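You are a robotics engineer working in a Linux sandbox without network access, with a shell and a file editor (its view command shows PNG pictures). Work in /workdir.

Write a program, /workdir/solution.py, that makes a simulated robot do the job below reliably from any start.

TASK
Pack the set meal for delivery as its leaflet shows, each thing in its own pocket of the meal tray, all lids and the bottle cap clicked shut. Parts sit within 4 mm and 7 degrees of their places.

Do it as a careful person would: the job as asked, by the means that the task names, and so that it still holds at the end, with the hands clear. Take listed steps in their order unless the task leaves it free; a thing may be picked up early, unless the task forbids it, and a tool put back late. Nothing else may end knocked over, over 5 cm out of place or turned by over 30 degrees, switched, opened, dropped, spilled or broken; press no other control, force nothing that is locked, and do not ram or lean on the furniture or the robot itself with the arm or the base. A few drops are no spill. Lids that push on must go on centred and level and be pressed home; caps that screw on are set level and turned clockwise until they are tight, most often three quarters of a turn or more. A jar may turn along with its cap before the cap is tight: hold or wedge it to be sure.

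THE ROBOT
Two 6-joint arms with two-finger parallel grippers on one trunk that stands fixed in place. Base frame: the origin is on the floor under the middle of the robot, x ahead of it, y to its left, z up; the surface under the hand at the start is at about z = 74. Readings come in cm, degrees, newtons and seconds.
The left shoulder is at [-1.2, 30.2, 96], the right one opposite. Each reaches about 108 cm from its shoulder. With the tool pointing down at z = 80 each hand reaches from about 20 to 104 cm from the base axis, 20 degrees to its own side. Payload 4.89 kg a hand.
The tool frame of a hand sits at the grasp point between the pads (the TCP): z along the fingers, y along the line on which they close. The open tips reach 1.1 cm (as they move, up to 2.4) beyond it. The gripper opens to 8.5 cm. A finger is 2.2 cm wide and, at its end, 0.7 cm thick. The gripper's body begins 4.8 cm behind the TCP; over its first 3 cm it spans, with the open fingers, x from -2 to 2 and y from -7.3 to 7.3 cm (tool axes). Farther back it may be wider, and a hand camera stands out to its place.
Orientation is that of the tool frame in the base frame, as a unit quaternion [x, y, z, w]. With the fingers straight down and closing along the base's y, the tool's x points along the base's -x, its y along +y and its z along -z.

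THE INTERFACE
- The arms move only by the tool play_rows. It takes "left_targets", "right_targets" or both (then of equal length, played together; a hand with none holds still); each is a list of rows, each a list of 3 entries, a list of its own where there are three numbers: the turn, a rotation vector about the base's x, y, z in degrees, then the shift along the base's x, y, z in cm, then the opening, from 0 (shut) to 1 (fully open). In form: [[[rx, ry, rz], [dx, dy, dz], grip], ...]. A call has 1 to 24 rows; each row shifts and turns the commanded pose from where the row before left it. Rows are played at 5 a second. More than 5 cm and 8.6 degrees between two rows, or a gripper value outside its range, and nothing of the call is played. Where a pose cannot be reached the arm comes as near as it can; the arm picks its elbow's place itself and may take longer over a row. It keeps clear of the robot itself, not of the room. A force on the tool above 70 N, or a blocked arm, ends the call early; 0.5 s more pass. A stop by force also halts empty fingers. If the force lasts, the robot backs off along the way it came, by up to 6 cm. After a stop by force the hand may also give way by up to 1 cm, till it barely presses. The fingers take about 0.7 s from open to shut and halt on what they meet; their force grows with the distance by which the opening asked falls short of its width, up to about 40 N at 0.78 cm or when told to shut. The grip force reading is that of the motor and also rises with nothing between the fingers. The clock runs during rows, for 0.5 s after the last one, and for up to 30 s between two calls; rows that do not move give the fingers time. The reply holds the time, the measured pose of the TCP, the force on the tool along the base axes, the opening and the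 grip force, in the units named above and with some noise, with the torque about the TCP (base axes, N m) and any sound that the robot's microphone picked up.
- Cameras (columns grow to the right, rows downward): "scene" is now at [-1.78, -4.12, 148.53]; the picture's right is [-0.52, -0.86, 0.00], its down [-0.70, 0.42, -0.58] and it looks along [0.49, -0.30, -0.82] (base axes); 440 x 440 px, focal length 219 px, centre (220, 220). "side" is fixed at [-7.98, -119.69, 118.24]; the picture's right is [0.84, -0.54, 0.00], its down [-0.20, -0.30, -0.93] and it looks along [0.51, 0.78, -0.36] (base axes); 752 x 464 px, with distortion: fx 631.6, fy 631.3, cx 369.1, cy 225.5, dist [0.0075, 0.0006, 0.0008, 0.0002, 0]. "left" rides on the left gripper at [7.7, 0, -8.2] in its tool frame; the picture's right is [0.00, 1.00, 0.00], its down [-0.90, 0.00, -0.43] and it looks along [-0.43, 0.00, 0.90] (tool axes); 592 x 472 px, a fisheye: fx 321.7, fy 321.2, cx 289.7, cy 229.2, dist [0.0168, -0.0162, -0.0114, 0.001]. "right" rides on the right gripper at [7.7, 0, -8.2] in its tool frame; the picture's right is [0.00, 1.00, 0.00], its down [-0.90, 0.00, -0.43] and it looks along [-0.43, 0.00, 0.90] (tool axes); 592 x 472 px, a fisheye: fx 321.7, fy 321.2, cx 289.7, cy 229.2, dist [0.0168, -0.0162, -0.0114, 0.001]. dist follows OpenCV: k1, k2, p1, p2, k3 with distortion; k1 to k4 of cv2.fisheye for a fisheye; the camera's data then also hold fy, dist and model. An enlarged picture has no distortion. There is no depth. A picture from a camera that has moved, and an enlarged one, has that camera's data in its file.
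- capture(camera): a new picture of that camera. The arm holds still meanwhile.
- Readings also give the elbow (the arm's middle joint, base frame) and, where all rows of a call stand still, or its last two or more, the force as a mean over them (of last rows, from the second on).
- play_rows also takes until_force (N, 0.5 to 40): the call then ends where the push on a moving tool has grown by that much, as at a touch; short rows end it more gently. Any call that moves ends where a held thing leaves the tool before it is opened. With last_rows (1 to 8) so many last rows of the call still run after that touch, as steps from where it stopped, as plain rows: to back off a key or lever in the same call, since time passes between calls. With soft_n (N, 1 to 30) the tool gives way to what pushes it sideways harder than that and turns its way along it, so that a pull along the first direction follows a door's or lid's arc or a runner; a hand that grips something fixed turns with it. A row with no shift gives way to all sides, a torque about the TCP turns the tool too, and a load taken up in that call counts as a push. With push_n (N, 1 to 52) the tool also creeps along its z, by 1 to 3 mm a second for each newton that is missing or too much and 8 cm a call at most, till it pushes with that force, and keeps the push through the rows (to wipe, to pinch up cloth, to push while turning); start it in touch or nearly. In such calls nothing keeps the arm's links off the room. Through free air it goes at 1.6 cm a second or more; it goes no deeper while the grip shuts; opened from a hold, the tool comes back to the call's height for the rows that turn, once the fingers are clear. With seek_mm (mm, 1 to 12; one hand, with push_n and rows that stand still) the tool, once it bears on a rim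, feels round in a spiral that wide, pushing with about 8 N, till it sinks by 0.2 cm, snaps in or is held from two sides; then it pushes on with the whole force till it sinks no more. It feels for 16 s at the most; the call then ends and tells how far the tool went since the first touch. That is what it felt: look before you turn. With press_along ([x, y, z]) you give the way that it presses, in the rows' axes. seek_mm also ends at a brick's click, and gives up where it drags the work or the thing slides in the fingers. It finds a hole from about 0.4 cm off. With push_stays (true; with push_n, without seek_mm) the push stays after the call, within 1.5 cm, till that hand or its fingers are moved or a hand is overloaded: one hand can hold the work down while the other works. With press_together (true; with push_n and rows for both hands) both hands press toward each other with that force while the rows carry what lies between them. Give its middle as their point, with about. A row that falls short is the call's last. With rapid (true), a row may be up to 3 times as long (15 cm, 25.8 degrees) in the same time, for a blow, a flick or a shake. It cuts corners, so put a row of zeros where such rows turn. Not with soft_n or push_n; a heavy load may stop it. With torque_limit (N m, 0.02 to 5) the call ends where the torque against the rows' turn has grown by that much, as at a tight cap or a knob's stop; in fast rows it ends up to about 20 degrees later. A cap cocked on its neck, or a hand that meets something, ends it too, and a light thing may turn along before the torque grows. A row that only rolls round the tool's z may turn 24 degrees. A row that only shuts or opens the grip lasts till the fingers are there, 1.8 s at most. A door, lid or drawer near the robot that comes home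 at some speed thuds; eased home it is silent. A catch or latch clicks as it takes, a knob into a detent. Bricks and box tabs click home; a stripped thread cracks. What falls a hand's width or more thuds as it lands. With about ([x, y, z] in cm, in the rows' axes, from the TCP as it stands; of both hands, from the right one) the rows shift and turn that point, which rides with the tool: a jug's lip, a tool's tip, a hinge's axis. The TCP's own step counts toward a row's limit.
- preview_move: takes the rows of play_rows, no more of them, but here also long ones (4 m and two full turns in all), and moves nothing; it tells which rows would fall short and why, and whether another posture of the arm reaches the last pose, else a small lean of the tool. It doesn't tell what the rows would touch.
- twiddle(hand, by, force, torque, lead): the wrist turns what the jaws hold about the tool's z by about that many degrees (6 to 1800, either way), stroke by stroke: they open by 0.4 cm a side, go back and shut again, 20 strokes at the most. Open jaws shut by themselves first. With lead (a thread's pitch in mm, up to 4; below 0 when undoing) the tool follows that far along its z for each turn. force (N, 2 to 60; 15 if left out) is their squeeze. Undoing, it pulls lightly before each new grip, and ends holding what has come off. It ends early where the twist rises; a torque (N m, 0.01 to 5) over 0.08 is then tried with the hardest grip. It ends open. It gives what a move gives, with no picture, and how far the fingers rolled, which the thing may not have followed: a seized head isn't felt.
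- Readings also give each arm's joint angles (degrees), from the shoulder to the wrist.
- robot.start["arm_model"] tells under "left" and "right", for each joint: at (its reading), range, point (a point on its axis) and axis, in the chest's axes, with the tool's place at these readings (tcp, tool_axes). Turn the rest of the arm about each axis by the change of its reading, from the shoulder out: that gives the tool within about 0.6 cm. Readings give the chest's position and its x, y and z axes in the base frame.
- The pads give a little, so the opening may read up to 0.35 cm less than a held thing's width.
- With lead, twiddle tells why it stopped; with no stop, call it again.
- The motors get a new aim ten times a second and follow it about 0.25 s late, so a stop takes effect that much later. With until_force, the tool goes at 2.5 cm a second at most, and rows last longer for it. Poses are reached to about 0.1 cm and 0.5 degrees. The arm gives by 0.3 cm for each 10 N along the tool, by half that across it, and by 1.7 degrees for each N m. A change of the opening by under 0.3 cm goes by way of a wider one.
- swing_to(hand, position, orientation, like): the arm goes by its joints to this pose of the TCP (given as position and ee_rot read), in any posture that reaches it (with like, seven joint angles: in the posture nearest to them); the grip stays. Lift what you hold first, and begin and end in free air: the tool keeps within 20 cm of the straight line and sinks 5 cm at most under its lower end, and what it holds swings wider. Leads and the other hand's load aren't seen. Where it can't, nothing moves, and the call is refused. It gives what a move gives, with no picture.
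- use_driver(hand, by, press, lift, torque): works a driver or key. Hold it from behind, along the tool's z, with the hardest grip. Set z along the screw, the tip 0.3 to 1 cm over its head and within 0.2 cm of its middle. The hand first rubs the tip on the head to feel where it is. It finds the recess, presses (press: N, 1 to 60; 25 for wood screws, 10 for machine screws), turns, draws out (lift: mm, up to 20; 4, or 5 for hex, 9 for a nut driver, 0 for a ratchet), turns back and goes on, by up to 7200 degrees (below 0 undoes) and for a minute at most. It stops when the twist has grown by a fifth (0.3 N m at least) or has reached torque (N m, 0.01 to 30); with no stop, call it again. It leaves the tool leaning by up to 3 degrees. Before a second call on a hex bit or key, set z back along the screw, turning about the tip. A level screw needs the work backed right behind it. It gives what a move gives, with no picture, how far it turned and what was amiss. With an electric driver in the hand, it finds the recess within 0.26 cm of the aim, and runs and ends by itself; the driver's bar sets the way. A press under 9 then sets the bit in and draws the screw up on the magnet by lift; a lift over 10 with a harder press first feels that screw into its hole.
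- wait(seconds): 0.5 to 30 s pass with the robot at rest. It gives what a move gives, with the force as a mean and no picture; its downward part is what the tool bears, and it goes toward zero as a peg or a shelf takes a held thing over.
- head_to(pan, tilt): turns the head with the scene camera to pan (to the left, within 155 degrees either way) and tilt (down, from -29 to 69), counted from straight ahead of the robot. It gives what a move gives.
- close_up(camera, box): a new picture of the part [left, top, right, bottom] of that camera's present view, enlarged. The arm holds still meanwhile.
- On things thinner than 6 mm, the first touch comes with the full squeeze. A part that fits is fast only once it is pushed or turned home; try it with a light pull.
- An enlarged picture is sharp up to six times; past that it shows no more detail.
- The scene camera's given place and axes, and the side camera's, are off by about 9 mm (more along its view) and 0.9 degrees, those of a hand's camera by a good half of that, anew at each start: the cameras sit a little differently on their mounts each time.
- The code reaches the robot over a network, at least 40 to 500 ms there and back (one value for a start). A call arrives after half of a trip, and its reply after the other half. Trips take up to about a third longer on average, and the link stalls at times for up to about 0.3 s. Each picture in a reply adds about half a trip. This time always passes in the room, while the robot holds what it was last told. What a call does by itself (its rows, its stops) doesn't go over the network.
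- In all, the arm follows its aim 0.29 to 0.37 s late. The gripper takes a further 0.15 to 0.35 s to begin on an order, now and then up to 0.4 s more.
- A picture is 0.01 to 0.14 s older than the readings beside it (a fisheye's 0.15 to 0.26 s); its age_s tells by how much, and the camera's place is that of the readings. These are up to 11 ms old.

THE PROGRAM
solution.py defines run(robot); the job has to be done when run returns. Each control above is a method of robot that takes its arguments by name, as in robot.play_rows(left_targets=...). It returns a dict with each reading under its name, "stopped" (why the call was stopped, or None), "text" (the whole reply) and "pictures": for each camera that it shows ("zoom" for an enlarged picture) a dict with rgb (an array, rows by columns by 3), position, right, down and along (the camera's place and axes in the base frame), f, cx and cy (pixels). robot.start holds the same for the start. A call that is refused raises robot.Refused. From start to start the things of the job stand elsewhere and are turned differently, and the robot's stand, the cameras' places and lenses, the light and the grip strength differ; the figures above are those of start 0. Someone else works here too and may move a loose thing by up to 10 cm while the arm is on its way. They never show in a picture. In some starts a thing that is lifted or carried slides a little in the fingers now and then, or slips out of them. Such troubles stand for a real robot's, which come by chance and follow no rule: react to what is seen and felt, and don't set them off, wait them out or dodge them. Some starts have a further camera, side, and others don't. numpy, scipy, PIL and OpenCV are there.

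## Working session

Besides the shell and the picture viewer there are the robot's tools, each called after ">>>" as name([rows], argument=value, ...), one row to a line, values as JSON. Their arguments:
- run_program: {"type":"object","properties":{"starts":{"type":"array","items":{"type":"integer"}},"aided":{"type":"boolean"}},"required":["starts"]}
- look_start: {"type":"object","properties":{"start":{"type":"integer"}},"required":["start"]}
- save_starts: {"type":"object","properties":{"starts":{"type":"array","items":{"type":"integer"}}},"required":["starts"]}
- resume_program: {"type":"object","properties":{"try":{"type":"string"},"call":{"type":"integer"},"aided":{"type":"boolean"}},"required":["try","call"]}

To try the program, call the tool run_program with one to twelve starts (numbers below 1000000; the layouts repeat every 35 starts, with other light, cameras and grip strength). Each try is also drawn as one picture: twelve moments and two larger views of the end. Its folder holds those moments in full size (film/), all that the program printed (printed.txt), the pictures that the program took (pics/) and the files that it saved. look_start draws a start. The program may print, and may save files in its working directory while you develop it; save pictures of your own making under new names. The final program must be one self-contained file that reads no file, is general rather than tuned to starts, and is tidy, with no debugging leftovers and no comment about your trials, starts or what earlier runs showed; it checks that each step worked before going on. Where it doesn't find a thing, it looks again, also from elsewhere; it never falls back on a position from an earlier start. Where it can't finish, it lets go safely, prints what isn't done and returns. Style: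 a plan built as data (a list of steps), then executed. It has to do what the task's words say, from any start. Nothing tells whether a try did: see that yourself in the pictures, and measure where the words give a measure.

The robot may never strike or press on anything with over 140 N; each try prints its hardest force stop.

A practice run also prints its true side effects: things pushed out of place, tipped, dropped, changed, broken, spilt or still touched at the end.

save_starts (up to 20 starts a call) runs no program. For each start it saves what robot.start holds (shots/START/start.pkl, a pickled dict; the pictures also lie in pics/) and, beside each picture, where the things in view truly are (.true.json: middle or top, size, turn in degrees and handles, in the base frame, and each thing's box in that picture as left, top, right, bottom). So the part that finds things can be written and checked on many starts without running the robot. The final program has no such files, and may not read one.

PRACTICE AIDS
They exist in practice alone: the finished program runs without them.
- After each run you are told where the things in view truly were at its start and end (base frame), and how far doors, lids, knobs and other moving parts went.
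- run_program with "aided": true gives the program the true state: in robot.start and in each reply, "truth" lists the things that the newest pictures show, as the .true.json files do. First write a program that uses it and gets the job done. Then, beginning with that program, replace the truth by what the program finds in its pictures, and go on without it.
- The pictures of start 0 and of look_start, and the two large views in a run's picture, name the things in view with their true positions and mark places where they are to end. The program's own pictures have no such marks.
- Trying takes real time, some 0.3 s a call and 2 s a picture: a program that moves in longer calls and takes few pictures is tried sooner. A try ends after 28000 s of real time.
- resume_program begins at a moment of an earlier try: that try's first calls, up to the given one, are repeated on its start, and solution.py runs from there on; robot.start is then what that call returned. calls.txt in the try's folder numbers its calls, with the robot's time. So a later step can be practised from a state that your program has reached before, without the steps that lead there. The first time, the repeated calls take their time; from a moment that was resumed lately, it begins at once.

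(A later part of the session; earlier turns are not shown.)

>>> run_program(starts=[38,40,41,42,43,47], aided=true)

```text
start 38: the program ran to its end; ended at 1063 s after 526 calls; force stops 0; side effects: none; picture: runs/016_start38/film.png
truly, at the start (base frame, cm): meal tray middle [48.9, -49.3, 74.8], turned -90.0 degrees; kimchi cup middle [64.7, -8.8, 75.9], turned 168.0 degrees; pickled radish cup middle [29.3, -35.5, 75.9], turned 129.0 degrees; spinach cup middle [38.5, -18.0, 75.9], turned 150.0 degrees; braised bean cup middle [38.4, -27.9, 75.9], turned -168.0 degrees; carrot salad cup middle [31.2, -26.1, 75.9], turned 0.0 degrees; rice tub middle [52.6, -71.8, 75.9], turned -79.0 degrees; rolled omelette tub middle [42.7, -85.3, 75.9], turned 87.0 degrees; foil rice roll middle [28.5, -66.5, 75.9], turned -75.0 degrees; yoghurt drink middle [39.5, -7.8, 77.7], turned -155.0 degrees; soy sauce bottle middle [28.2, -47.5, 76.5], turned 162.0 degrees; seaweed packet middle [33.4, -80.9, 76.2], turned 86.0 degrees; cutlery box middle [75.8, -78.0, 75.1], turned 30.0 degrees; round lid middle [47.4, -28.8, 74.5], turned -73.0 degrees; round lid middle [61.8, -28.2, 74.5], turned -103.0 degrees; round lid middle [61.6, -18.6, 74.5], turned 114.0 degrees
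truly, at the end (base frame, cm): meal tray middle [50.6, -48.9, 74.8], turned -87.0 degrees; kimchi cup middle [58.9, -37.8, 76.3], turned 154.0 degrees; pickled radish cup middle [59.3, -44.9, 76.3], turned 122.0 degrees; spinach cup middle [59.6, -52.1, 76.3], turned 104.0 degrees; braised bean cup middle [60.1, -59.2, 76.3], turned 166.0 degrees; carrot salad cup middle [52.5, -60.5, 76.3], turned -47.0 degrees; rice tub middle [51.4, -39.9, 76.3], turned -87.0 degrees; rolled omelette tub middle [52.0, -51.6, 76.3], turned 93.0 degrees; foil rice roll middle [44.7, -42.0, 76.3], turned -87.0 degrees; yoghurt drink middle [45.3, -52.7, 78.1], turned 140.0 degrees; soy sauce bottle middle [45.6, -57.4, 76.9], turned 153.0 degrees; seaweed packet middle [45.2, -61.6, 76.6], turned 93.0 degrees; cutlery box middle [40.1, -46.4, 75.5], turned 94.0 degrees; round lid middle [59.3, -44.9, 77.9], turned -90.0 degrees; round lid middle [59.6, -52.1, 77.9], turned -128.0 degrees; round lid middle [60.1, -59.2, 77.9], turned 78.0 degrees
kimchi into its pocket: DROP kimchi
cup lid onto spinach: DROP cup lid
cap onto soy: DROP cap
cap onto soy: the cap was not where it had been
cutlery into its pocket: DROP cutlery
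cutlery into its pocket: the cutlery was not where it had been
The meal is packed.
real 1462 s cpu 103 s, 120 pictures, 406 calls troubles 11

start 40: the program ran to its end; ended at 1515 s after 796 calls; force stops 0; side effects: none; picture: runs/016_start40/film.png
truly, at the start (base frame, cm): meal tray middle [52.0, -54.3, 74.8], turned -89.0 degrees; kimchi cup middle [48.7, -22.8, 75.9], turned -90.0 degrees; pickled radish cup middle [37.2, -33.7, 75.9], turned 3.0 degrees; spinach cup middle [57.7, -23.7, 75.9], turned -62.0 degrees; braised bean cup middle [45.1, -31.9, 75.9], turned -7.0 degrees; carrot salad cup middle [41.1, -24.4, 75.9], turned -91.0 degrees; rice tub middle [57.7, -77.9, 75.9], turned -76.0 degrees; rolled omelette tub middle [45.5, -91.0, 75.9], turned -72.0 degrees; foil rice roll middle [40.2, -78.6, 75.9], turned 154.0 degrees; yoghurt drink middle [39.1, -15.4, 77.7], turned 56.0 degrees; soy sauce bottle middle [33.0, -15.4, 76.5], turned 94.0 degrees; seaweed packet middle [34.2, -93.9, 76.2], turned 58.0 degrees; cutlery box middle [74.2, -88.9, 75.1], turned 138.0 degrees; round lid middle [56.9, -32.9, 74.5], turned -145.0 degrees; round lid middle [67.6, -31.8, 74.5], turned 24.0 degrees; round lid middle [66.1, -14.6, 74.5], turned -78.0 degrees
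truly, at the end (base frame, cm): meal tray middle [52.3, -58.8, 74.8], turned -78.0 degrees; kimchi cup middle [59.0, -46.4, 76.3], turned -105.0 degrees; pickled radish cup middle [60.4, -53.5, 76.3], turned 5.0 degrees; spinach cup middle [61.8, -60.6, 76.3], turned -91.0 degrees; braised bean cup middle [63.1, -67.7, 76.3], turned -35.0 degrees; carrot salad cup middle [56.1, -69.9, 76.3], turned -149.0 degrees; rice tub middle [51.9, -49.6, 76.3], turned -78.0 degrees; rolled omelette tub middle [54.1, -61.1, 76.3], turned -78.0 degrees; foil rice roll middle [45.6, -53.0, 76.4], turned 102.0 degrees; yoghurt drink middle [47.6, -63.4, 78.1], turned -12.0 degrees; soy sauce bottle middle [48.6, -67.9, 76.9], turned 16.0 degrees; seaweed packet middle [48.9, -72.2, 76.6], turned 101.0 degrees; cutlery box middle [41.6, -58.1, 75.5], turned 102.0 degrees; round lid middle [60.4, -53.5, 77.9], turned -153.0 degrees; round lid middle [61.8, -60.6, 77.9], turned 10.0 degrees; round lid middle [63.1, -67.7, 77.9], turned -108.0 degrees
cup lid onto beans: the cup lid slipped out of the fingers
rice into its pocket: DROP rice
omelette into its pocket: DROP omelette
tub lid onto rice: DROP tub lid
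tub lid onto rice: the fallen tub lid was not gripped
tub lid onto rice: the tub lid has fallen where it cannot be gripped
tub lid onto omelette: the tub lid is out of reach
tub lid onto omelette: the tub lid is out of reach
tub lid onto omelette: the tub lid is out of reach
tub lid onto omelette: the tub lid is out of reach
tub lid onto omelette: the tub lid is out of reach
tub lid onto omelette: the tub lid is out of reach
roll into its pocket: the roll would not go home
roll into its pocket: the roll was not where it had been
roll into its pocket: the roll would not go home
roll into its pocket: the fallen roll was not gripped
cutlery into its pocket: the cutlery would not go home
cutlery into its pocket: the cutlery would not go home
tub lid onto omelette: the tub lid is out of reach
tub lid onto omelette: the tub lid is out of reach
tub lid onto omelette: the tub lid is out of reach
tub lid onto omelette: the tub lid is out of reach
tub lid onto omelette: the tub lid is out of reach
tub lid onto omelette: the tub lid is out of reach
roll into its pocket: the roll was not where it had been
Not done: tub lid onto omelette
real 2138 s cpu 191 s, 188 pictures, 608 calls troubles 37

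start 41: the program ran to its end; ended at 1283 s after 559 calls; force stops 0; side effects: none; picture: runs/016_start41/film.png
truly, at the start (base frame, cm): meal tray middle [52.5, -41.8, 74.8], turned -3.0 degrees; kimchi cup middle [32.8, -34.4, 75.9], turned -92.0 degrees; pickled radish cup middle [33.2, -21.5, 75.9], turned 34.0 degrees; spinach cup middle [37.5, -10.1, 75.9], turned -135.0 degrees; braised bean cup middle [43.3, -23.5, 75.9], turned 79.0 degrees; carrot salad cup middle [53.7, -24.3, 75.9], turned -92.0 degrees; rice tub middle [54.8, -62.3, 75.9], turned -75.0 degrees; rolled omelette tub middle [46.8, -74.4, 75.9], turned -88.0 degrees; foil rice roll middle [39.4, -68.2, 75.9], turned -93.0 degrees; yoghurt drink middle [74.4, -1.1, 77.7], turned 154.0 degrees; soy sauce bottle middle [61.4, -24.2, 76.5], turned 161.0 degrees; seaweed packet middle [32.8, -80.0, 76.2], turned 143.0 degrees; cutlery box middle [62.6, -71.2, 75.1], turned -97.0 degrees; round lid middle [46.4, -13.5, 74.5], turned -92.0 degrees; round lid middle [68.2, -17.6, 74.5], turned -86.0 degrees; round lid middle [62.2, -9.0, 74.5], turned 68.0 degrees
truly, at the end (base frame, cm): meal tray middle [52.5, -41.8, 74.8], turned -3.0 degrees; kimchi cup middle [42.1, -32.3, 76.3], turned -85.0 degrees; pickled radish cup middle [49.4, -32.7, 76.3], turned 21.0 degrees; spinach cup middle [56.5, -33.0, 76.3], turned -168.0 degrees; braised bean cup middle [63.8, -33.4, 76.3], turned 66.0 degrees; carrot salad cup middle [64.1, -41.0, 76.3], turned -105.0 degrees; rice tub middle [43.5, -40.1, 76.3], turned -3.0 degrees; rolled omelette tub middle [55.2, -40.5, 76.3], turned -2.0 degrees; foil rice roll middle [45.1, -46.8, 76.3], turned -2.0 degrees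; yoghurt drink middle [55.8, -47.4, 78.1], turned 111.0 degrees; soy sauce bottle middle [60.5, -47.6, 76.9], turned 139.0 degrees; seaweed packet middle [64.6, -48.4, 76.6], turned 178.0 degrees; cutlery box middle [49.9, -52.1, 76.1], turned 177.0 degrees; round lid middle [42.1, -32.3, 77.9], turned -115.0 degrees; round lid middle [63.8, -33.4, 77.9], turned -100.0 degrees; round lid middle [56.5, -33.0, 77.9], turned 46.0 degrees
cup lid onto carrot: DROP cup lid
cup lid onto carrot: the cup lid is out of reach
cup lid onto carrot: the cup lid is out of reach
cup lid onto carrot: the cup lid is out of reach
cup lid onto carrot: the cup lid is out of reach
cup lid onto carrot: the cup lid is out of reach
rice into its pocket: DROP rice
omelette into its pocket: DROP omelette
tub lid onto rice: the tub lid slipped out of the fingers
tub lid onto omelette: DROP tub lid
soy into its pocket: the soy was not where it had been
cutlery into its pocket: DROP cutlery
cup lid onto carrot: the cup lid is out of reach
cup lid onto carrot: the cup lid is out of reach
cup lid onto carrot: the cup lid is out of reach
cup lid onto carrot: the cup lid is out of reach
cup lid onto carrot: the cup lid is out of reach
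cup lid onto carrot: the cup lid is out of reach
Not done: cup lid onto carrot
real 1542 s cpu 123 s, 137 pictures, 422 calls troubles 24

start 42: the program ran to its end; ended at 1596 s after 713 calls; force stops 1, the hardest at 70 N; side effects: none; picture: runs/016_start42/film.png
truly, at the start (base frame, cm): meal tray middle [56.7, 2.7, 74.8], turned -93.0 degrees; kimchi cup middle [50.7, 31.3, 75.9], turned -90.0 degrees; pickled radish cup middle [40.0, 23.5, 75.9], turned 140.0 degrees; spinach cup middle [60.6, 26.0, 75.9], turned 10.0 degrees; braised bean cup middle [52.1, 24.1, 75.9], turned 16.0 degrees; carrot salad cup middle [40.4, 31.4, 75.9], turned -88.0 degrees; rice tub middle [60.8, -22.5, 75.9], turned -97.0 degrees; rolled omelette tub middle [50.9, -38.5, 75.9], turned -85.0 degrees; foil rice roll middle [39.7, -22.1, 75.9], turned -82.0 degrees; yoghurt drink middle [66.3, 37.3, 77.7], turned -148.0 degrees; soy sauce bottle middle [40.3, 40.7, 76.5], turned -138.0 degrees; seaweed packet middle [43.4, -32.7, 76.2], turned -92.0 degrees; cutlery box middle [82.9, -28.1, 75.1], turned 176.0 degrees; round lid middle [37.9, 14.4, 74.5], turned 148.0 degrees; round lid middle [68.1, 22.8, 74.5], turned -90.0 degrees; round lid middle [77.9, 32.8, 74.5], turned -111.0 degrees
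truly, at the end (base frame, cm): meal tray middle [58.4, 2.9, 74.8], turned -96.0 degrees; kimchi cup middle [68.4, 12.7, 76.3], turned -86.0 degrees; pickled radish cup middle [67.6, 5.4, 76.3], turned 114.0 degrees; spinach cup middle [66.9, -1.7, 76.3], turned -15.0 degrees; braised bean cup middle [66.1, -8.9, 76.3], turned -13.0 degrees; carrot salad cup middle [58.5, -8.9, 76.3], turned -134.0 degrees; rice tub middle [60.7, 11.7, 76.3], turned -96.0 degrees; rolled omelette tub middle [59.3, 0.2, 76.3], turned 84.0 degrees; foil rice roll middle [53.8, 10.6, 76.3], turned 84.0 degrees; yoghurt drink middle [52.5, 0.0, 78.1], turned 177.0 degrees; soy sauce bottle middle [52.0, -4.7, 76.9], turned 105.0 degrees; seaweed packet middle [49.1, -13.8, 75.1], turned 168.0 degrees; cutlery box middle [48.3, 6.8, 75.5], turned -96.0 degrees; round lid middle [68.4, 12.7, 77.9], turned 152.0 degrees; round lid middle [66.1, -8.9, 77.9], turned -116.0 degrees; round lid middle [58.5, -8.9, 77.9], turned -147.0 degrees
beans into its pocket: DROP beans
cup lid onto kimchi: DROP cup lid
cup lid onto radish: DROP cup lid
rice into its pocket: DROP rice
rice into its pocket: the rice slipped out of the fingers
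roll into its pocket: DROP roll
roll into its pocket: the fallen roll was not gripped
soy into its pocket: DROP soy
seaweed into its pocket: DROP seaweed
seaweed into its pocket: the seaweed has fallen where it cannot be gripped
seaweed into its pocket: the seaweed was not where it had been
seaweed into its pocket: the seaweed was not where it had been
seaweed into its pocket: the seaweed was not where it had been
seaweed into its pocket: the seaweed was not where it had been
Not done: seaweed into its pocket
real 2038 s cpu 182 s, 177 pictures, 536 calls troubles 24

start 43: the program ran to its end; ended at 2305 s after 1044 calls; force stops 0; side effects: none; picture: runs/016_start43/film.png
truly, at the start (base frame, cm): meal tray middle [46.4, -43.0, 74.8], turned -86.0 degrees; kimchi cup middle [41.2, -13.3, 75.9], turned -86.0 degrees; pickled radish cup middle [30.7, -21.4, 75.9], turned 112.0 degrees; spinach cup middle [49.9, -13.9, 75.9], turned -97.0 degrees; braised bean cup middle [39.0, -21.3, 75.9], turned 86.0 degrees; carrot salad cup middle [31.7, -11.1, 75.9], turned -97.0 degrees; rice tub middle [49.4, -66.4, 75.9], turned -86.0 degrees; rolled omelette tub middle [39.7, -82.8, 75.9], turned -91.0 degrees; foil rice roll middle [31.8, -67.5, 75.9], turned 57.0 degrees; yoghurt drink middle [67.6, -10.7, 77.7], turned -45.0 degrees; soy sauce bottle middle [34.0, -4.2, 76.5], turned 135.0 degrees; seaweed packet middle [29.3, -49.5, 76.2], turned 0.0 degrees; cutlery box middle [60.6, -77.8, 75.1], turned 95.0 degrees; round lid middle [53.7, -21.9, 74.5], turned -103.0 degrees; round lid middle [75.4, -13.1, 74.5], turned 79.0 degrees; round lid middle [63.8, -19.7, 74.5], turned -107.0 degrees
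truly, at the end (base frame, cm): meal tray middle [50.7, -58.4, 74.8], turned -115.0 degrees; kimchi cup middle [63.4, -52.3, 76.3], turned -141.0 degrees; pickled radish cup middle [60.2, -58.9, 76.3], turned 132.0 degrees; spinach cup middle [57.4, -65.5, 76.3], turned -151.0 degrees; braised bean cup middle [54.3, -72.0, 76.3], turned 22.0 degrees; carrot salad cup middle [46.9, -69.6, 76.3], turned 170.0 degrees; rice tub middle [44.3, -79.8, 75.9], turned -116.0 degrees; rolled omelette tub middle [50.8, -61.2, 76.3], turned -115.0 degrees; foil rice roll middle [48.6, -49.9, 76.7], turned -115.0 degrees; yoghurt drink middle [44.3, -59.3, 78.1], turned -109.0 degrees; soy sauce bottle middle [32.0, -72.6, 75.2], turned -106.0 degrees; seaweed packet middle [37.7, -72.7, 76.1], turned -176.0 degrees; cutlery box middle [42.5, -51.2, 75.5], turned 65.0 degrees; round lid middle [63.4, -52.3, 77.9], turned -148.0 degrees; round lid middle [75.4, -13.1, 74.5], turned 79.0 degrees; round lid middle [54.3, -72.0, 77.9], turned -164.0 degrees
was not where it had been
tub lid onto omelette: DROP tub lid
roll into its pocket: the roll was not where it had been
roll into its pocket: the roll would not go home
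roll into its pocket: the roll would not go home
roll into its pocket: the roll would not go home
soy into its pocket: DROP soy
soy into its pocket: the fallen soy was not gripped
soy into its pocket: the fallen soy was not gripped
soy into its pocket: the soy was not where it had been
soy into its pocket: the soy is not in sight
seaweed into its pocket: the seaweed is not in its place
cutlery into its pocket: the cutlery was not where it had been
radish into its pocket: the radish is out of reach
radish into its pocket: the radish is out of reach
radish into its pocket: the radish is out of reach
radish into its pocket: the radish is out of reach
radish into its pocket: the radish is out of reach
radish into its pocket: the radish is out of reach
cup lid onto carrot: the cup lid was not where it had been
cup lid onto carrot: the cup lid was not where it had been
cup lid onto carrot: the cup lid was not where it had been
cup lid onto carrot: the cup lid was not where it had been
cup lid onto carrot: the cup lid was not where it had been
rice into its pocket: the rice is out of reach
rice into its pocket: the rice is out of reach
rice into its pocket: the rice is out of reach
rice into its pocket: the rice is out of reach
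rice into its pocket: the rice is out of reach
rice into its pocket: the rice is out of reach
tub lid onto omelette: the tub lid was not where it had been
tub lid onto omelette: the tub lid was not where it had been
tub lid onto omelette: the tub lid was not where it had been
tub lid onto omelette: the tub lid was not where it had been
tub lid onto omelette: the tub lid was not where it had been
tub lid onto omelette: the tub lid was not where it had been
soy into its pocket: the soy is not in sight
seaweed into its pocket: the seaweed was not where it had been
seaweed into its pocket: the seaweed is out of reach
seaweed into its pocket: the seaweed is out of reach
seaweed into its pocket: the seaweed is out of reach
seaweed into its pocket: the seaweed is out of reach
seaweed into its pocket: the seaweed is out of reach
Not done: radish into its pocket, cup lid onto radish, cup lid onto carrot, rice into its pocket, tub lid onto rice, tub lid onto omelette, soy into its pocket, seaweed into its pocket, cap onto soy
real 3126 s cpu 313 s, 325 pictures, 719 calls troubles 74

start 47: the program ran to its end; ended at 2604 s after 1113 calls; force stops 0; side effects: none; picture: runs/016_start47/film.png
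truly, at the start (base frame, cm): meal tray middle [47.5, -38.1, 74.8], turned -92.0 degrees; kimchi cup middle [40.9, -6.5, 75.9], turned -165.0 degrees; pickled radish cup middle [27.5, -32.0, 75.9], turned 44.0 degrees; spinach cup middle [49.5, -5.9, 75.9], turned -98.0 degrees; braised bean cup middle [42.5, -14.4, 75.9], turned -87.0 degrees; carrot salad cup middle [30.2, -10.4, 75.9], turned -139.0 degrees; rice tub middle [49.0, -65.8, 75.9], turned -90.0 degrees; rolled omelette tub middle [42.3, -77.6, 75.9], turned -88.0 degrees; foil rice roll middle [31.3, -64.0, 75.9], turned -130.0 degrees; yoghurt drink middle [69.7, 0.9, 77.7], turned -27.0 degrees; soy sauce bottle middle [31.8, -3.7, 76.5], turned 113.0 degrees; seaweed packet middle [28.2, -80.6, 76.2], turned -6.0 degrees; cutlery box middle [66.2, -68.9, 75.1], turned 158.0 degrees; round lid middle [73.2, -14.3, 74.5], turned 83.0 degrees; round lid middle [49.9, -14.1, 74.5], turned -94.0 degrees; round lid middle [59.8, -6.9, 74.5], turned -71.0 degrees
truly, at the end (base frame, cm): meal tray middle [47.7, -38.0, 74.8], turned -92.0 degrees; kimchi cup middle [57.2, -27.6, 76.3], turned 163.0 degrees; pickled radish cup middle [56.9, -34.6, 76.3], turned 32.0 degrees; spinach cup middle [56.6, -42.1, 76.3], turned -140.0 degrees; braised bean cup middle [56.2, -49.3, 76.3], turned -149.0 degrees; carrot salad cup middle [48.6, -49.8, 76.3], turned 159.0 degrees; rice tub middle [49.5, -29.2, 76.3], turned -92.0 degrees; rolled omelette tub middle [49.0, -40.7, 76.3], turned -92.0 degrees; foil rice roll middle [42.4, -30.6, 76.3], turned -92.0 degrees; yoghurt drink middle [42.1, -41.4, 78.1], turned -70.0 degrees; soy sauce bottle middle [42.0, -46.0, 76.9], turned -12.0 degrees; seaweed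 packet middle [41.1, -50.2, 76.6], turned 87.0 degrees; cutlery box middle [37.5, -34.6, 75.5], turned 87.0 degrees; round lid middle [57.3, -23.3, 76.7], turned 12.0 degrees; round lid middle [57.2, -27.6, 77.9], turned -117.0 degrees; round lid middle [56.6, -42.1, 77.9], turned -114.0 degrees
beans into its pocket: DROP beans
cup lid onto carrot: DROP cup lid
cup lid onto carrot: the cup lid is out of reach
cup lid onto carrot: the cup lid is out of reach
cup lid onto carrot: the cup lid is out of reach
cup lid onto carrot: the cup lid is out of reach
cup lid onto carrot: the cup lid is out of reach
rice into its pocket: DROP rice
cap onto soy: DROP cap
cap onto soy: the cap would not go home
cap onto soy: the cap would not go home
cap onto soy: the cap would not go home
cap onto soy: the cap would not go home
cap onto soy: the cap would not go home
cup lid onto carrot: the cup lid is out of reach
cup lid onto carrot: the cup lid is out of reach
cup lid onto carrot: the cup lid is out of reach
cup lid onto carrot: the cup lid is out of reach
cup lid onto carrot: the cup lid is out of reach
cup lid onto carrot: the cup lid is out of reach
cap onto soy: the cap would not go home
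cap onto soy: the cap has fallen where it cannot be gripped
cap onto soy: the cap would not go home
cap onto soy: the cap would not go home
cap onto soy: the cap would not go home
cap onto soy: the cap would not go home
Not done: cup lid onto carrot, cap onto soy
real 4181 s cpu 210 s, 259 pictures, 854 calls troubles 56
```

```bash
cd /workdir; cat > fl.sh <<'EOF'
grep -E '^!!.*\]|fallen #|rescue|^      truth \[|tray sought|^  tray \[ ?-?([1-9]|0\.[5-9])|^  tray \[[^]]* -?([1-9]|0\.[5-9])[0-9.]* *\]' runs/$1/log.txt | sed 's/ T \[.*//; s/about \[[^]]*\] //' | cut -c1-${2:-190}
EOF
for s in 38 40 41; do echo "--- $s"; sh fl.sh 016_start$s; done
```

```text
--- 38
!! DROP kimchi [ 61.13 -39.15  82.48] 7.1
  fallen #21 kimchi [(0.8, 0.36, [61.5, -35.6, 77.3], 8), (0.81, 0.32, [60.9, -35.4, 77.3], 11)] None
      truth [([61.4, -35.4, 77.5], 0, 140.0)]
  rescue right [ 61.28 -35.5   79.21] yaw -20 lean -8 roll -0.01 5.1 6.9
  rescued w 5.08 [ 0.02  0.02 -0.27] yaw 0.28 F [0.16 0.16 0.11]
!! DROP cup lid [ 57.69 -53.12  81.83] 7.69
  fallen #50 cup lid [(0.64, 0.46, [54.7, -46.1, 77.8], 41), (0.6, 0.21, [58.2, -53.1, 78.3], 24)] None
  rescue right [ 53.75 -46.22  79.48] yaw 5 lean -11 roll 0.02 5.7 7.5
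  rescued w 5.63 [-0.01 -0.08  0.13] yaw -0.15 F [-0.07 -0.22 -0.18]
!! DROP cap [ 43.45 -57.49  85.15] 3.8
  fallen #93 cap [(0.83, 0.23, [34.0, -68.1, 74.4], 24), (0.59, 0.16, [46.6, -49.9, 79.4], 55)] None
  rescue right [ 34.46 -67.89  76.54] yaw 31 lean 9 roll 0.01 1.75 3.55
  rescued w 2.10 [ 0.04 -0.24  0.02] yaw 0.08 F [ 0.46 -0.89  1.83]
!! DROP cutlery [ 34.6  -46.16  82.32] 4.39
  fallen #110 cutlery [(0.83, 0.74, [34.2, -46.8, 75.1], 2), (0.76, 0.74, [34.2, -46.8, 75.1], 2)] None
      truth [([34.4, -46.7, 75.1], 0, -90.0)]
!! tray sought [1.64 0.4 ] 3.82 0.32 0.28 225
--- 40
  tray [-0.16  0.62] 0.07 0.04 7
!! tray sought [ 2.2  -4.39] 7.44 0.61 0.67 531
!! the cup lid slipped out of the fingers [ 66.43 -28.37  77.38] 0.0
  fallen #47 cup lid [(0.65, 0.37, [66.3, -20.1, 74.4], 3), (-1.0, 0.37, [66.3, -20.1, 74.4], 3)] None
      truth [([66.4, -20.0, 74.5], 0, -73.0)]
!! DROP rice [ 50.01 -59.96  80.89] 7.28
  fallen #59 rice [(0.79, 0.51, [50.6, -66.1, 77.5], 0), (0.7, 0.26, [50.0, -66.2, 78.0], 27)] None
      truth [([50.6, -66.0, 77.5], 0, -78.0)]
  rescue right [ 50.61 -66.09  79.46] yaw -78 lean 0 roll -0.01 5.2 7.0
  rescued w 5.20 [-0.06 -0.17 -0.06] yaw 0.05 F [-0.08 -0.02  0.39]
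!! DROP omelette [ 48.81 -62.06  82.39] 7.14
  fallen #70 omelette [(0.64, 0.6, [47.1, -63.4, 77.5], 0), (0.6, 0.33, [47.5, -63.9, 77.1], 8)] None
      truth [([47.1, -63.3, 77.5], 0, -82.0)]
  rescue right [ 47.06 -63.42  79.46] yaw -82 lean 0 roll -0.00 5.2 7.0
  rescued w 5.20 [-0.3  -0.11  0.04] yaw 0.15 F [0.05 0.15 0.1 ]
!! DROP tub lid [ 54.12 -49.57  82.13] 7.9
  fallen #81 tub lid [(0.47, 0.27, [53.9, -49.5, 78.8], 20), (0.5, 0.24, [47.5, -46.0, 75.6], 9)] None
  rescue right [ 54.38 -49.39  80.23] yaw -82 lean -1 roll -0.34 5.88 7.68
  rescued w 0.00 [0.31 0.05 0.68] yaw -0.17 F [0.3  0.19 0.1 ]
!! the fallen tub lid was not gripped [ 54.69 -49.34  80.91] 0.0
  fallen #87 tub lid [(0.51, 0.3, [51.9, -50.1, 76.9], 11), (0.57, 0.24, [51.8, -50.3, 76.8], 22)] None
  tray [1.16 0.05] 0.9 0.14 23
!! tray sought [-1.9  -0.54] 3.64 0.28 0.29 213
!! the roll would not go home [ 44.9  -51.71  81.33] 4.03
  fallen #117 roll [(0.79, 0.33, [41.4, -38.0, 76.4], 27), (0.76, 0.28, [51.4, -49.6, 78.8], 25)] None
      truth [([41.5, -38.2, 76.0], 48, 1.0)]
  rescue right [ 41.41 -38.83  78.06] yaw 2 lean -1 roll 0.45 4.0 5.8
  rescued w 4.00 [ 0.27  0.02 -0.04] yaw 0.18 F [0.19 0.29 1.07]
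!! the roll would not go home [ 39.64 -53.44  82.41] 3.78
  fallen #134 roll [(0.75, 0.34, [52.0, -49.1, 78.3], 24), (0.71, 0.33, [51.2, -49.4, 78.2], 45)] None
      truth [([40.9, -39.8, 77.3], 77, -180.0)]
  rescue right [ 51.47 -49.51  81.26] yaw -71 lean 2 roll 0.30 4.0 5.8
  rescued w 0.00 [0.31 0.05 0.11] yaw 0.20 F [ 0.02 -0.04  0.05]
!! the fallen roll was not gripped [ 51.78 -49.46  81.37] 0.0
  fallen #140 roll [(0.78, 0.6, [40.9, -40.0, 77.5], 14), (0.75, 0.58, [40.9, -40.0, 77.4], 8)] None
      truth [([40.9, -39.8, 77.3], 77, -180.0)]
  rescue right [ 40.79 -39.56  79.31] yaw 0 lean -2 roll -0.24 4.0 5.8
  rescued w 3.79 [ 0.06 -0.28 -0.29] yaw -0.21 F [ 0.17  0.21 -0.02]
!! the cutlery would not go home [ 41.43 -57.66  80.17] 2.37
  fallen #165 cutlery [(0.83, 0.73, [36.4, -74.0, 75.0], 0), (0.73, 0.73, [36.4, -74.0, 75.0], 0)] None
      truth [([36.4, -73.9, 75.1], 0, 90.0)]
!! the cutlery would not go home [ 37.85 -58.43  82.23] 2.39
  fallen #175 cutlery [(0.83, 0.75, [36.4, -74.0, 75.0], 1), (0.68, 0.75, [36.4, -74.0, 75.0], 1)] None
      truth [([36.5, -73.9, 75.1], 0, 90.0)]
--- 41
!! DROP cup lid [ 65.1  -37.55  81.68] 7.76
  fallen #47 cup lid [(0.57, 0.18, [56.4, -33.1, 79.4], 32), (0.49, 0.16, [64.2, -41.1, 79.5], 47)] None
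!! DROP rice [ 44.18 -50.91  80.66] 7.2
  fallen #70 rice [(0.77, 0.49, [47.8, -56.6, 77.4], 5), (0.69, 0.26, [47.2, -56.8, 77.6], 22)] None
      truth [([47.6, -56.6, 77.3], 4, -71.0)]
  rescue right [ 47.78 -56.76  79.3 ] yaw -71 lean 4 roll 0.03 5.2 7.0
  rescued w 5.20 [ 0.07 -0.15  0.15] yaw 0.17 F [ 0.   -0.13  0.09]
!! DROP omelette [ 54.75 -48.08  82.27] 7.28
  fallen #81 omelette [(0.62, 0.28, [54.5, -50.5, 77.4], 7), (0.59, 0.28, [54.7, -50.7, 77.9], 11)] None
      truth [([54.7, -50.6, 77.5], 0, -11.0)]
  rescue right [ 54.3  -50.53  79.29] yaw -12 lean -6 roll 0.04 5.2 7.0
  rescued w 5.20 [ 0.07 -0.13 -0.09] yaw 0.11 F [ 0.17 -0.06  0.11]
!! the tub lid slipped out of the fingers [ 43.71 -40.15  81.7 ] 1.84
  fallen #92 tub lid [(0.62, 0.38, [43.9, -40.1, 78.4], 4), (0.58, 0.31, [44.9, -40.2, 78.2], 4)] None
  rescue right [ 44.01 -40.14  79.91] yaw -3 lean 4 roll 0.01 5.88 7.68
  rescued w 5.93 [ 0.12 -0.14 -0.02] yaw 0.14 F [0.1  0.05 1.4 ]
!! DROP tub lid [ 56.75 -40.6   82.  ] 7.91
  fallen #103 tub lid [(0.56, 0.25, [53.9, -48.3, 75.6], 7), (0.44, 0.27, [42.9, -46.1, 75.4], 6)] None
  rescue right [ 53.7  -48.39  77.45] yaw 28 lean -7 roll 0.02 5.88 7.68
  rescued w 5.90 [0.06 0.1  0.16] yaw -0.10 F [0.06 0.05 0.22]
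!! DROP cutlery [ 49.01 -55.88  82.45] 4.4
  fallen #133 cutlery [(0.84, 0.77, [49.5, -56.9, 75.1], 2), (0.78, 0.77, [49.5, -56.9, 75.1], 2)] None
      truth [([49.4, -56.9, 75.1], 0, -8.0)]
```

```bash
cd /workdir && for s in 42 43 47; do echo "--- $s"; sh fl.sh 016_start$s 175 | head -48; done; tail -12 runs/016_start41/log.txt | cut -c1-170 | head -3; grep -A22 '== cutlery' runs/016_start41/log.txt | tail -14 | cut -c1-170
```

```text
--- 42
!! DROP beans [ 67.84 -10.16  82.54] 7.14
  fallen #35 beans [(0.83, 0.47, [68.0, -6.6, 77.5], 2), (0.49, 0.08, [58.1, -1.6, 76.7], 52)] None
      truth [([68.0, -6.5, 77.5], 0, -3.0)]
  rescue left [68.03 -6.48 79.44] yaw -26 lean -1 roll -0.04 5.1 6.9
  rescued w 5.09 [ 0.06 -0.02  0.08] yaw 0.17 F [-0.09  0.09  1.42]
!! DROP cup lid [66.19 13.08 81.7 ] 7.74
  fallen #49 cup lid [(0.68, 0.37, [64.7, 21.9, 75.1], 16), (0.53, 0.16, [65.7, 13.8, 78.6], 24)] None
  rescue right [64.36 21.89 76.86] yaw 41 lean -1 roll -0.09 5.7 7.5
  rescued w 5.70 [-0.03  0.07  0.06] yaw -0.06 F [-0.13 -0.07  0.08]
!! DROP cup lid [65.26  7.7  81.76] 7.81
  fallen #60 cup lid [(0.55, 0.44, [61.4, 13.6, 76.9], 48), (0.44, 0.22, [50.4, 0.1, 75.7], 25)] None
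  rescue left [60.27 13.74 78.41] yaw -2 lean -18 roll -0.05 5.7 7.5
  rescued w 5.67 [0.02 0.14 0.05] yaw -0.26 F [ 0.07  0.01 -0.08]
!! DROP rice [47.62  1.15 80.79] 7.21
  fallen #80 rice [(0.54, 0.55, [46.9, -7.4, 77.5], 0), (0.47, 0.55, [46.9, -7.4, 77.5], 0)] None
      truth [([46.9, -7.3, 77.5], 0, -90.0)]
  rescue left [46.9  -7.42 79.45] yaw -90 lean 0 roll -0.00 5.2 7.0
  rescued w 5.19 [ 0.13 -0.05 -0.04] yaw 0.10 F [ 0.03 -0.03  0.41]
!! the rice slipped out of the fingers [41.43  9.57 80.72] 0.02
  fallen #87 rice [(0.77, 0.47, [40.4, 3.5, 75.9], 0), (0.69, 0.47, [40.4, 3.5, 75.9], 0)] None
      truth [([40.4, 3.5, 75.9], 0, -75.0)]
!! DROP roll [45.85 10.35 82.34] 6.05
  fallen #105 roll [(0.79, 0.33, [57.5, 10.5, 79.0], 25), (0.83, 0.28, [57.9, 10.9, 78.4], 24)] None
      truth [([45.1, 9.5, 77.5], 0, -92.0)]
  rescue right [57.01 10.93 80.96] yaw 82 lean 4 roll -0.28 4.0 5.8
  rescued w 0.03 [0.09 0.02 0.07] yaw -0.13 F [-0.64  0.23  0.08]
!! the fallen roll was not gripped [57.1  10.95 81.03] 0.03
  fallen #111 roll [(0.79, 0.59, [46.9, 9.8, 77.5], 0), (0.77, 0.59, [46.9, 9.8, 77.5], 0)] None
      truth [([46.8, 9.8, 77.5], 0, -94.0)]
  rescue right [46.88  9.76 79.37] yaw 86 lean -0 roll -0.01 4.0 5.8
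  rescued w 4.00 [-0.08  0.06  0.08] yaw 0.18 F [ 0.15 -0.02  0.1 ]
!! tray sought [ 1.52 -0.15] -2.41 0.26 0.33 264
!! DROP soy [41.83 16.21 80.43] 1.08
  fallen #127 soy [(0.76, 0.57, [42.0, 16.3, 76.6], 0), (0.51, 0.22, [42.4, 16.2, 77.5], 16)] ('lying', np.float64(0.45), [48.0, 10.4, 80.2], 60)
      truth [([41.9, 16.3, 76.5], 0, 156.0)]
!! DROP seaweed [ 50.7  -12.79  83.04] 4.15
  fallen #136 seaweed [(0.47, 0.26, [51.3, -15.4, 76.9], 38), (0.47, 0.25, [50.1, -15.7, 75.9], 6)] ('lying', np.float64(0.59), [51.7, -15.6, 74.9], 94)
      truth [([51.6, -15.3, 75.1], 90, 14.0)]
--- 43
!! DROP radish [ 58.17 -39.65  82.42] 7.03
  fallen #23 radish [(0.74, 0.19, [54.8, -39.1, 77.0], 47), (0.78, 0.11, [54.9, -39.6, 76.4], 11)] None
      truth [([54.7, -39.1, 77.2], 54, 131.0)]
!! tray sought [ 2.44 -5.91] -8.58 0.49 0.57 456
  tray [-0.67 -0.02] -1.26 0.06 10
!! tray sought [ 2.21 -9.59] -20.14 0.48 0.52 410
!! DROP cup lid [ 50.15 -52.23  79.07] 7.63
  fallen #68 cup lid [(0.82, 0.3, [60.7, -59.3, 77.4], 9), (0.77, 0.3, [50.9, -45.4, 76.1], 2)] None
  rescue right [ 60.78 -59.29  79.19] yaw -63 lean -6 roll -0.03 5.7 7.5
  rescued w 5.04 [-0.09  0.01  0.06] yaw -0.20 F [0.08 0.07 0.29]
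!! the fallen cup lid was not gripped [ 60.69 -59.28  79.25] 5.04
  fallen #74 cup lid [(0.75, 0.24, [60.6, -59.1, 76.9], 21), (0.72, 0.2, [60.7, -59.0, 76.9], 11)] None
  rescue right [ 60.48 -59.5   78.73] yaw -101 lean 6 roll 0.01 5.7 7.5
  rescued w 5.08 [-0.04  0.12  0.11] yaw -0.02 F [0.22 0.1  1.41]
!! the fallen cup lid was not gripped [ 60.44 -59.38  78.84] 5.08
  fallen #80 cup lid [(0.76, 0.24, [60.4, -59.0, 77.0], 22), (0.74, 0.22, [60.4, -59.0, 77.0], 23)] None
  rescue right [ 60.38 -59.45  78.79] yaw -102 lean 7 roll -0.02 5.7 7.5
  rescued w 5.02 [-0.01 -0.12 -0.02] yaw -0.40 F [ 0.23 -0.07  0.17]
!! the fallen cup lid was not gripped [ 60.37 -59.57  78.77] 5.02
  fallen #86 cup lid [(0.76, 0.22, [60.4, -58.9, 76.9], 24), (0.71, 0.2, [60.6, -59.1, 76.9], 13)] None
  rescue right [ 60.39 -59.45  78.66] yaw -93 lean 9 roll -0.02 5.7 7.5
  rescued w 5.07 [0.11 0.07 0.08] yaw -0.13 F [ 0.13 -0.03  0.38]
!! the fallen cup lid was not gripped [ 60.5  -59.38  78.74] 5.07
  fallen #92 cup lid [(0.76, 0.24, [60.5, -59.0, 77.0], 22), (0.72, 0.22, [60.5, -58.9, 77.0], 11)] None
  rescue right [ 60.38 -59.43  78.78] yaw -101 lean 7 roll -0.00 5.7 7.5
  rescued w 5.04 [-0.25 -0.1  -0.04] yaw -0.40 F [-0.13  0.28  1.92]
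!! the fallen cup lid was not gripped [ 60.13 -59.53  78.74] 5.04
!! DROP tub lid [ 49.59 -64.75  81.7 ] 7.89
!! the roll would not go home [ 48.93 -49.32  80.14] 4.01
  fallen #159 roll [(0.82, 0.45, [38.7, -41.1, 75.9], 7), (0.79, 0.4, [38.7, -41.2, 75.9], 2)] None
      truth [([38.7, -41.3, 75.9], 0, 59.0)]
!! the roll would not go home [ 43.51 -47.33  82.38] 3.99
  fallen #169 roll [(0.82, 0.47, [38.8, -41.3, 75.9], 8), (0.8, 0.37, [38.9, -41.4, 75.9], 8)] None
      truth [([38.9, -41.4, 75.9], 0, -121.0)]
!! the roll would not go home [ 43.29 -47.43  82.63] 3.98
  fallen #179 roll [(0.79, 0.47, [38.7, -41.3, 75.9], 0), (0.82, 0.42, [38.6, -41.4, 75.9], 8)] None
      truth [([38.6, -41.5, 75.9], 0, 60.0)]
!! DROP soy [ 42.41 -63.95  82.62] 4.43
  fallen #194 soy [(0.42, 0.18, [54.6, -69.1, 76.6], 47), (0.49, 0.15, [44.6, -71.4, 78.8], 57)] ('lying', np.float64(0.48), [38.4, -58.1, 76.1], 60)
      truth [([43.4, -65.0, 76.8], 89, 52.0)]
  rescue right [ 37.58 -58.09  78.13] yaw 9 lean -8 roll -0.06 2.4 4.2
  rescued w 0.01 [-0.09 -0.06  0.1 ] yaw -0.16 F [ 0.01 -0.17  0.08]
!! the fallen soy was not gripped [ 37.49 -58.15  78.23] 0.01
  fallen #200 soy [(0.47, 0.19, [45.0, -71.5, 79.8], 60), (0.41, 0.18, [43.6, -70.8, 81.0], 59)] ('lying', np.float64(0.48), [38.7, -66.8, 78.0], 60)
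      truth [([43.4, -65.0, 76.8], 89, 52.0)]
  rescue right [ 38.73 -67.42  79.36] yaw -259 lean 0 roll -0.06 2.4 4.2
  rescued w 0.00 [ 0.21  0.04 -0.05] yaw 0.17 F [-0.2   0.06  0.27]
!! the fallen soy was not gripped [ 38.94 -67.38  79.31] 0.0
--- 47
!! DROP beans [ 44.73 -26.38  80.84] 7.08
  fallen #29 beans [(0.53, 0.06, [34.8, -12.8, 80.5], 53), (0.42, 0.08, [35.3, -12.5, 79.5], 38)] None
      truth [([43.2, -18.5, 75.9], 0, -90.0)]
!! DROP cup lid [ 56.63 -33.2   81.91] 7.75
  fallen #56 cup lid [(0.51, 0.16, [56.8, -42.1, 79.3], 44), (0.39, 0.14, [49.1, -31.3, 74.9], 12)] None
      truth [([57.3, -23.5, 76.7], 60, 10.0)]
!! DROP rice [ 42.19 -28.81  82.6 ] 7.2
  fallen #79 rice [(0.75, 0.4, [42.5, -31.4, 76.9], 18), (0.73, 0.4, [42.5, -31.4, 76.9], 18)] None
      truth [([42.4, -31.3, 76.9], 19, 88.0)]
  rescue right [ 43.15 -31.37  78.78] yaw -92 lean 0 roll -0.31 5.2 7.0
  rescued w 5.19 [-0.26  0.19 -0.03] yaw 0.12 F [ 0.16 -0.13  0.07]
!! DROP cap [ 42.22 -47.47  85.71] 3.77
  fallen #112 cap [(0.88, 0.36, [41.8, -57.8, 74.3], 17), (0.62, 0.16, [52.9, -40.7, 78.5], 71)] None
  rescue right [ 41.67 -58.04  76.48] yaw -127 lean 2 roll -0.00 1.75 3.55
  rescued w 1.80 [ 0.33 -0.07 -0.01] yaw 0.23 F [ 0.2  -0.03  0.15]
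!! the cap would not go home [ 42.06 -46.28  82.76] 1.8
  fallen #124 cap [(0.9, 0.41, [42.1, -57.3, 74.7], 2), (0.59, 0.23, [35.6, -50.3, 75.4], 54)] None
!! the cap would not go home [ 42.11 -46.09  82.86] 1.66
  fallen #134 cap [(0.9, 0.41, [41.3, -58.0, 74.7], 1), (0.58, 0.21, [35.4, -49.9, 75.0], 58)] None
!! the cap would not go home [ 42.17 -46.18  82.82] 1.67
  fallen #144 cap [(0.9, 0.25, [41.7, -57.6, 74.4], 19), (0.6, 0.22, [35.6, -50.2, 75.3], 54)] None
  rescue right [ 41.55 -57.93  76.61] yaw -121 lean 4 roll -0.02 1.75 3.55
  rescued w 1.77 [0.11 0.07 0.01] yaw 0.03 F [-0.16  0.34  0.03]
!! the cap would not go home [ 42.2  -45.88  82.67] 1.75
  fallen #156 cap [(0.6, 0.19, [35.6, -50.3, 75.4], 53), (0.58, 0.16, [50.9, -46.7, 77.4], 64)] None
!! the cap would not go home [ 42.26 -46.26  82.8 ] 1.71
!! tray sought [ 0.02 -0.03] -0.1 0.41 0.21 164
!! tray sought [ 0.07 -0.02] 0.02 0.5 0.29 227
!! tray sought [-0.01 -0.03] -0.17 0.42 0.2 162
!! tray sought [ 0.03 -0.04] -0.08 0.5 0.29 228
!! the cap would not go home [ 42.2  -46.21  82.77] 1.7
  fallen #195 cap [(0.6, 0.22, [35.6, -50.3, 75.4], 54), (0.59, 0.21, [35.8, -48.2, 75.4], 57)] None
!! tray sought [-0.   -0.05] -0.09 0.42 0.2 157
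!! tray sought [ 0.05 -0.04] -0.08 0.5 0.3 237
!! tray sought [ 0.05 -0.07] -0.26 0.41 0.22 172
!! tray sought [ 0.06 -0.09] -0.08 0.51 0.29 226
!! the cap would not go home [ 48.34 -36.   103.96] 1.67
  fallen #223 cap [(0.9, 0.31, [43.8, -57.7, 74.5], 17), (0.59, 0.2, [35.6, -47.5, 75.2], 65)] None
  rescue right [ 43.56 -57.85  76.69] yaw -128 lean 2 roll 0.02 1.75 3.55
  rescued w 1.69 [-0.18 -0.17 -0.01] yaw -0.09 F [0.03 0.13 0.43]
!! tray sought [-0.04  0.05] -0.09 0.43 0.18 141
!! tray sought [-0.02  0.04] -0.02 0.5 0.3 233
!! the cap would not go home [ 42.1  -46.35  82.97] 1.66
  fallen #237 cap [(0.9, 0.33, [41.3, -57.8, 74.8], 1), (0.6, 0.21, [35.6, -50.3, 75.4], 55)] None
!! the cap would not go home [ 42.26 -46.28  82.72] 1.68
  fallen #247 cap [(0.9, 0.33, [41.5, -57.9, 74.8], 1), (0.6, 0.19, [35.6, -50.2, 75.5], 56)] None
!! tray sought [-0.   -0.04] -0.22 0.42 0.2 158
!! tray sought [ 0.03 -0.04] -0.11 0.51 0.3 232
  tray [0.36 0.03] 0.12 0.75 69
  hover [-0.01 -0.02  1.44] yaw 0.29 F [-0.3  1.4  2.4] T [0.02, -0.34, 0.06] clicks 7
  lowered [ 0.01 -0.01  0.4 ] yaw 0.06 F [0.1 0.3 0.9] T [-0.04, -0.13, -0.05] clicks 7
  held #135 [-0.35  0.07 -0.    0.    0.   -0.02] 0.46 slid [-0.13  0.04  0.27 -0.01 -2.75 -0.27] 0.67 w 2.4 SLID
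      truth held [0.13 0.01 0.29] tilt 4
  tray [0.36 0.03] 0.12 0.75 69
  hover [-0.01 -0.02  1.44] yaw 0.29 F [-0.3  1.4  2.4] T [0.02, -0.34, 0.06] clicks 7
  lowered [ 0.01 -0.01  0.4 ] yaw 0.06 F [0.1 0.3 0.9] T [-0.04, -0.13, -0.05] clicks 7
  pressed [ 0.03 -0.04  0.43] yaw 0.17 F [-0.2  1.5  1.4] T [0.01, -0.27, 0.02] clicks 7
  placed #136 [ 50.02 -52.19] [ 0.41 -0.02] 0.45 fit 0.65 | truth [-0.12  0.09] -1.0 tilt 4 z 74.4
!! the cup lid is out of reach
!! the cup lid is out of reach
!! the cup lid is out of reach
!! the cup lid is out of reach
!! the cup lid is out of reach
!! the cup lid is out of reach
real 1542 s cpu 123 s, 137 pictures, 422 calls
```

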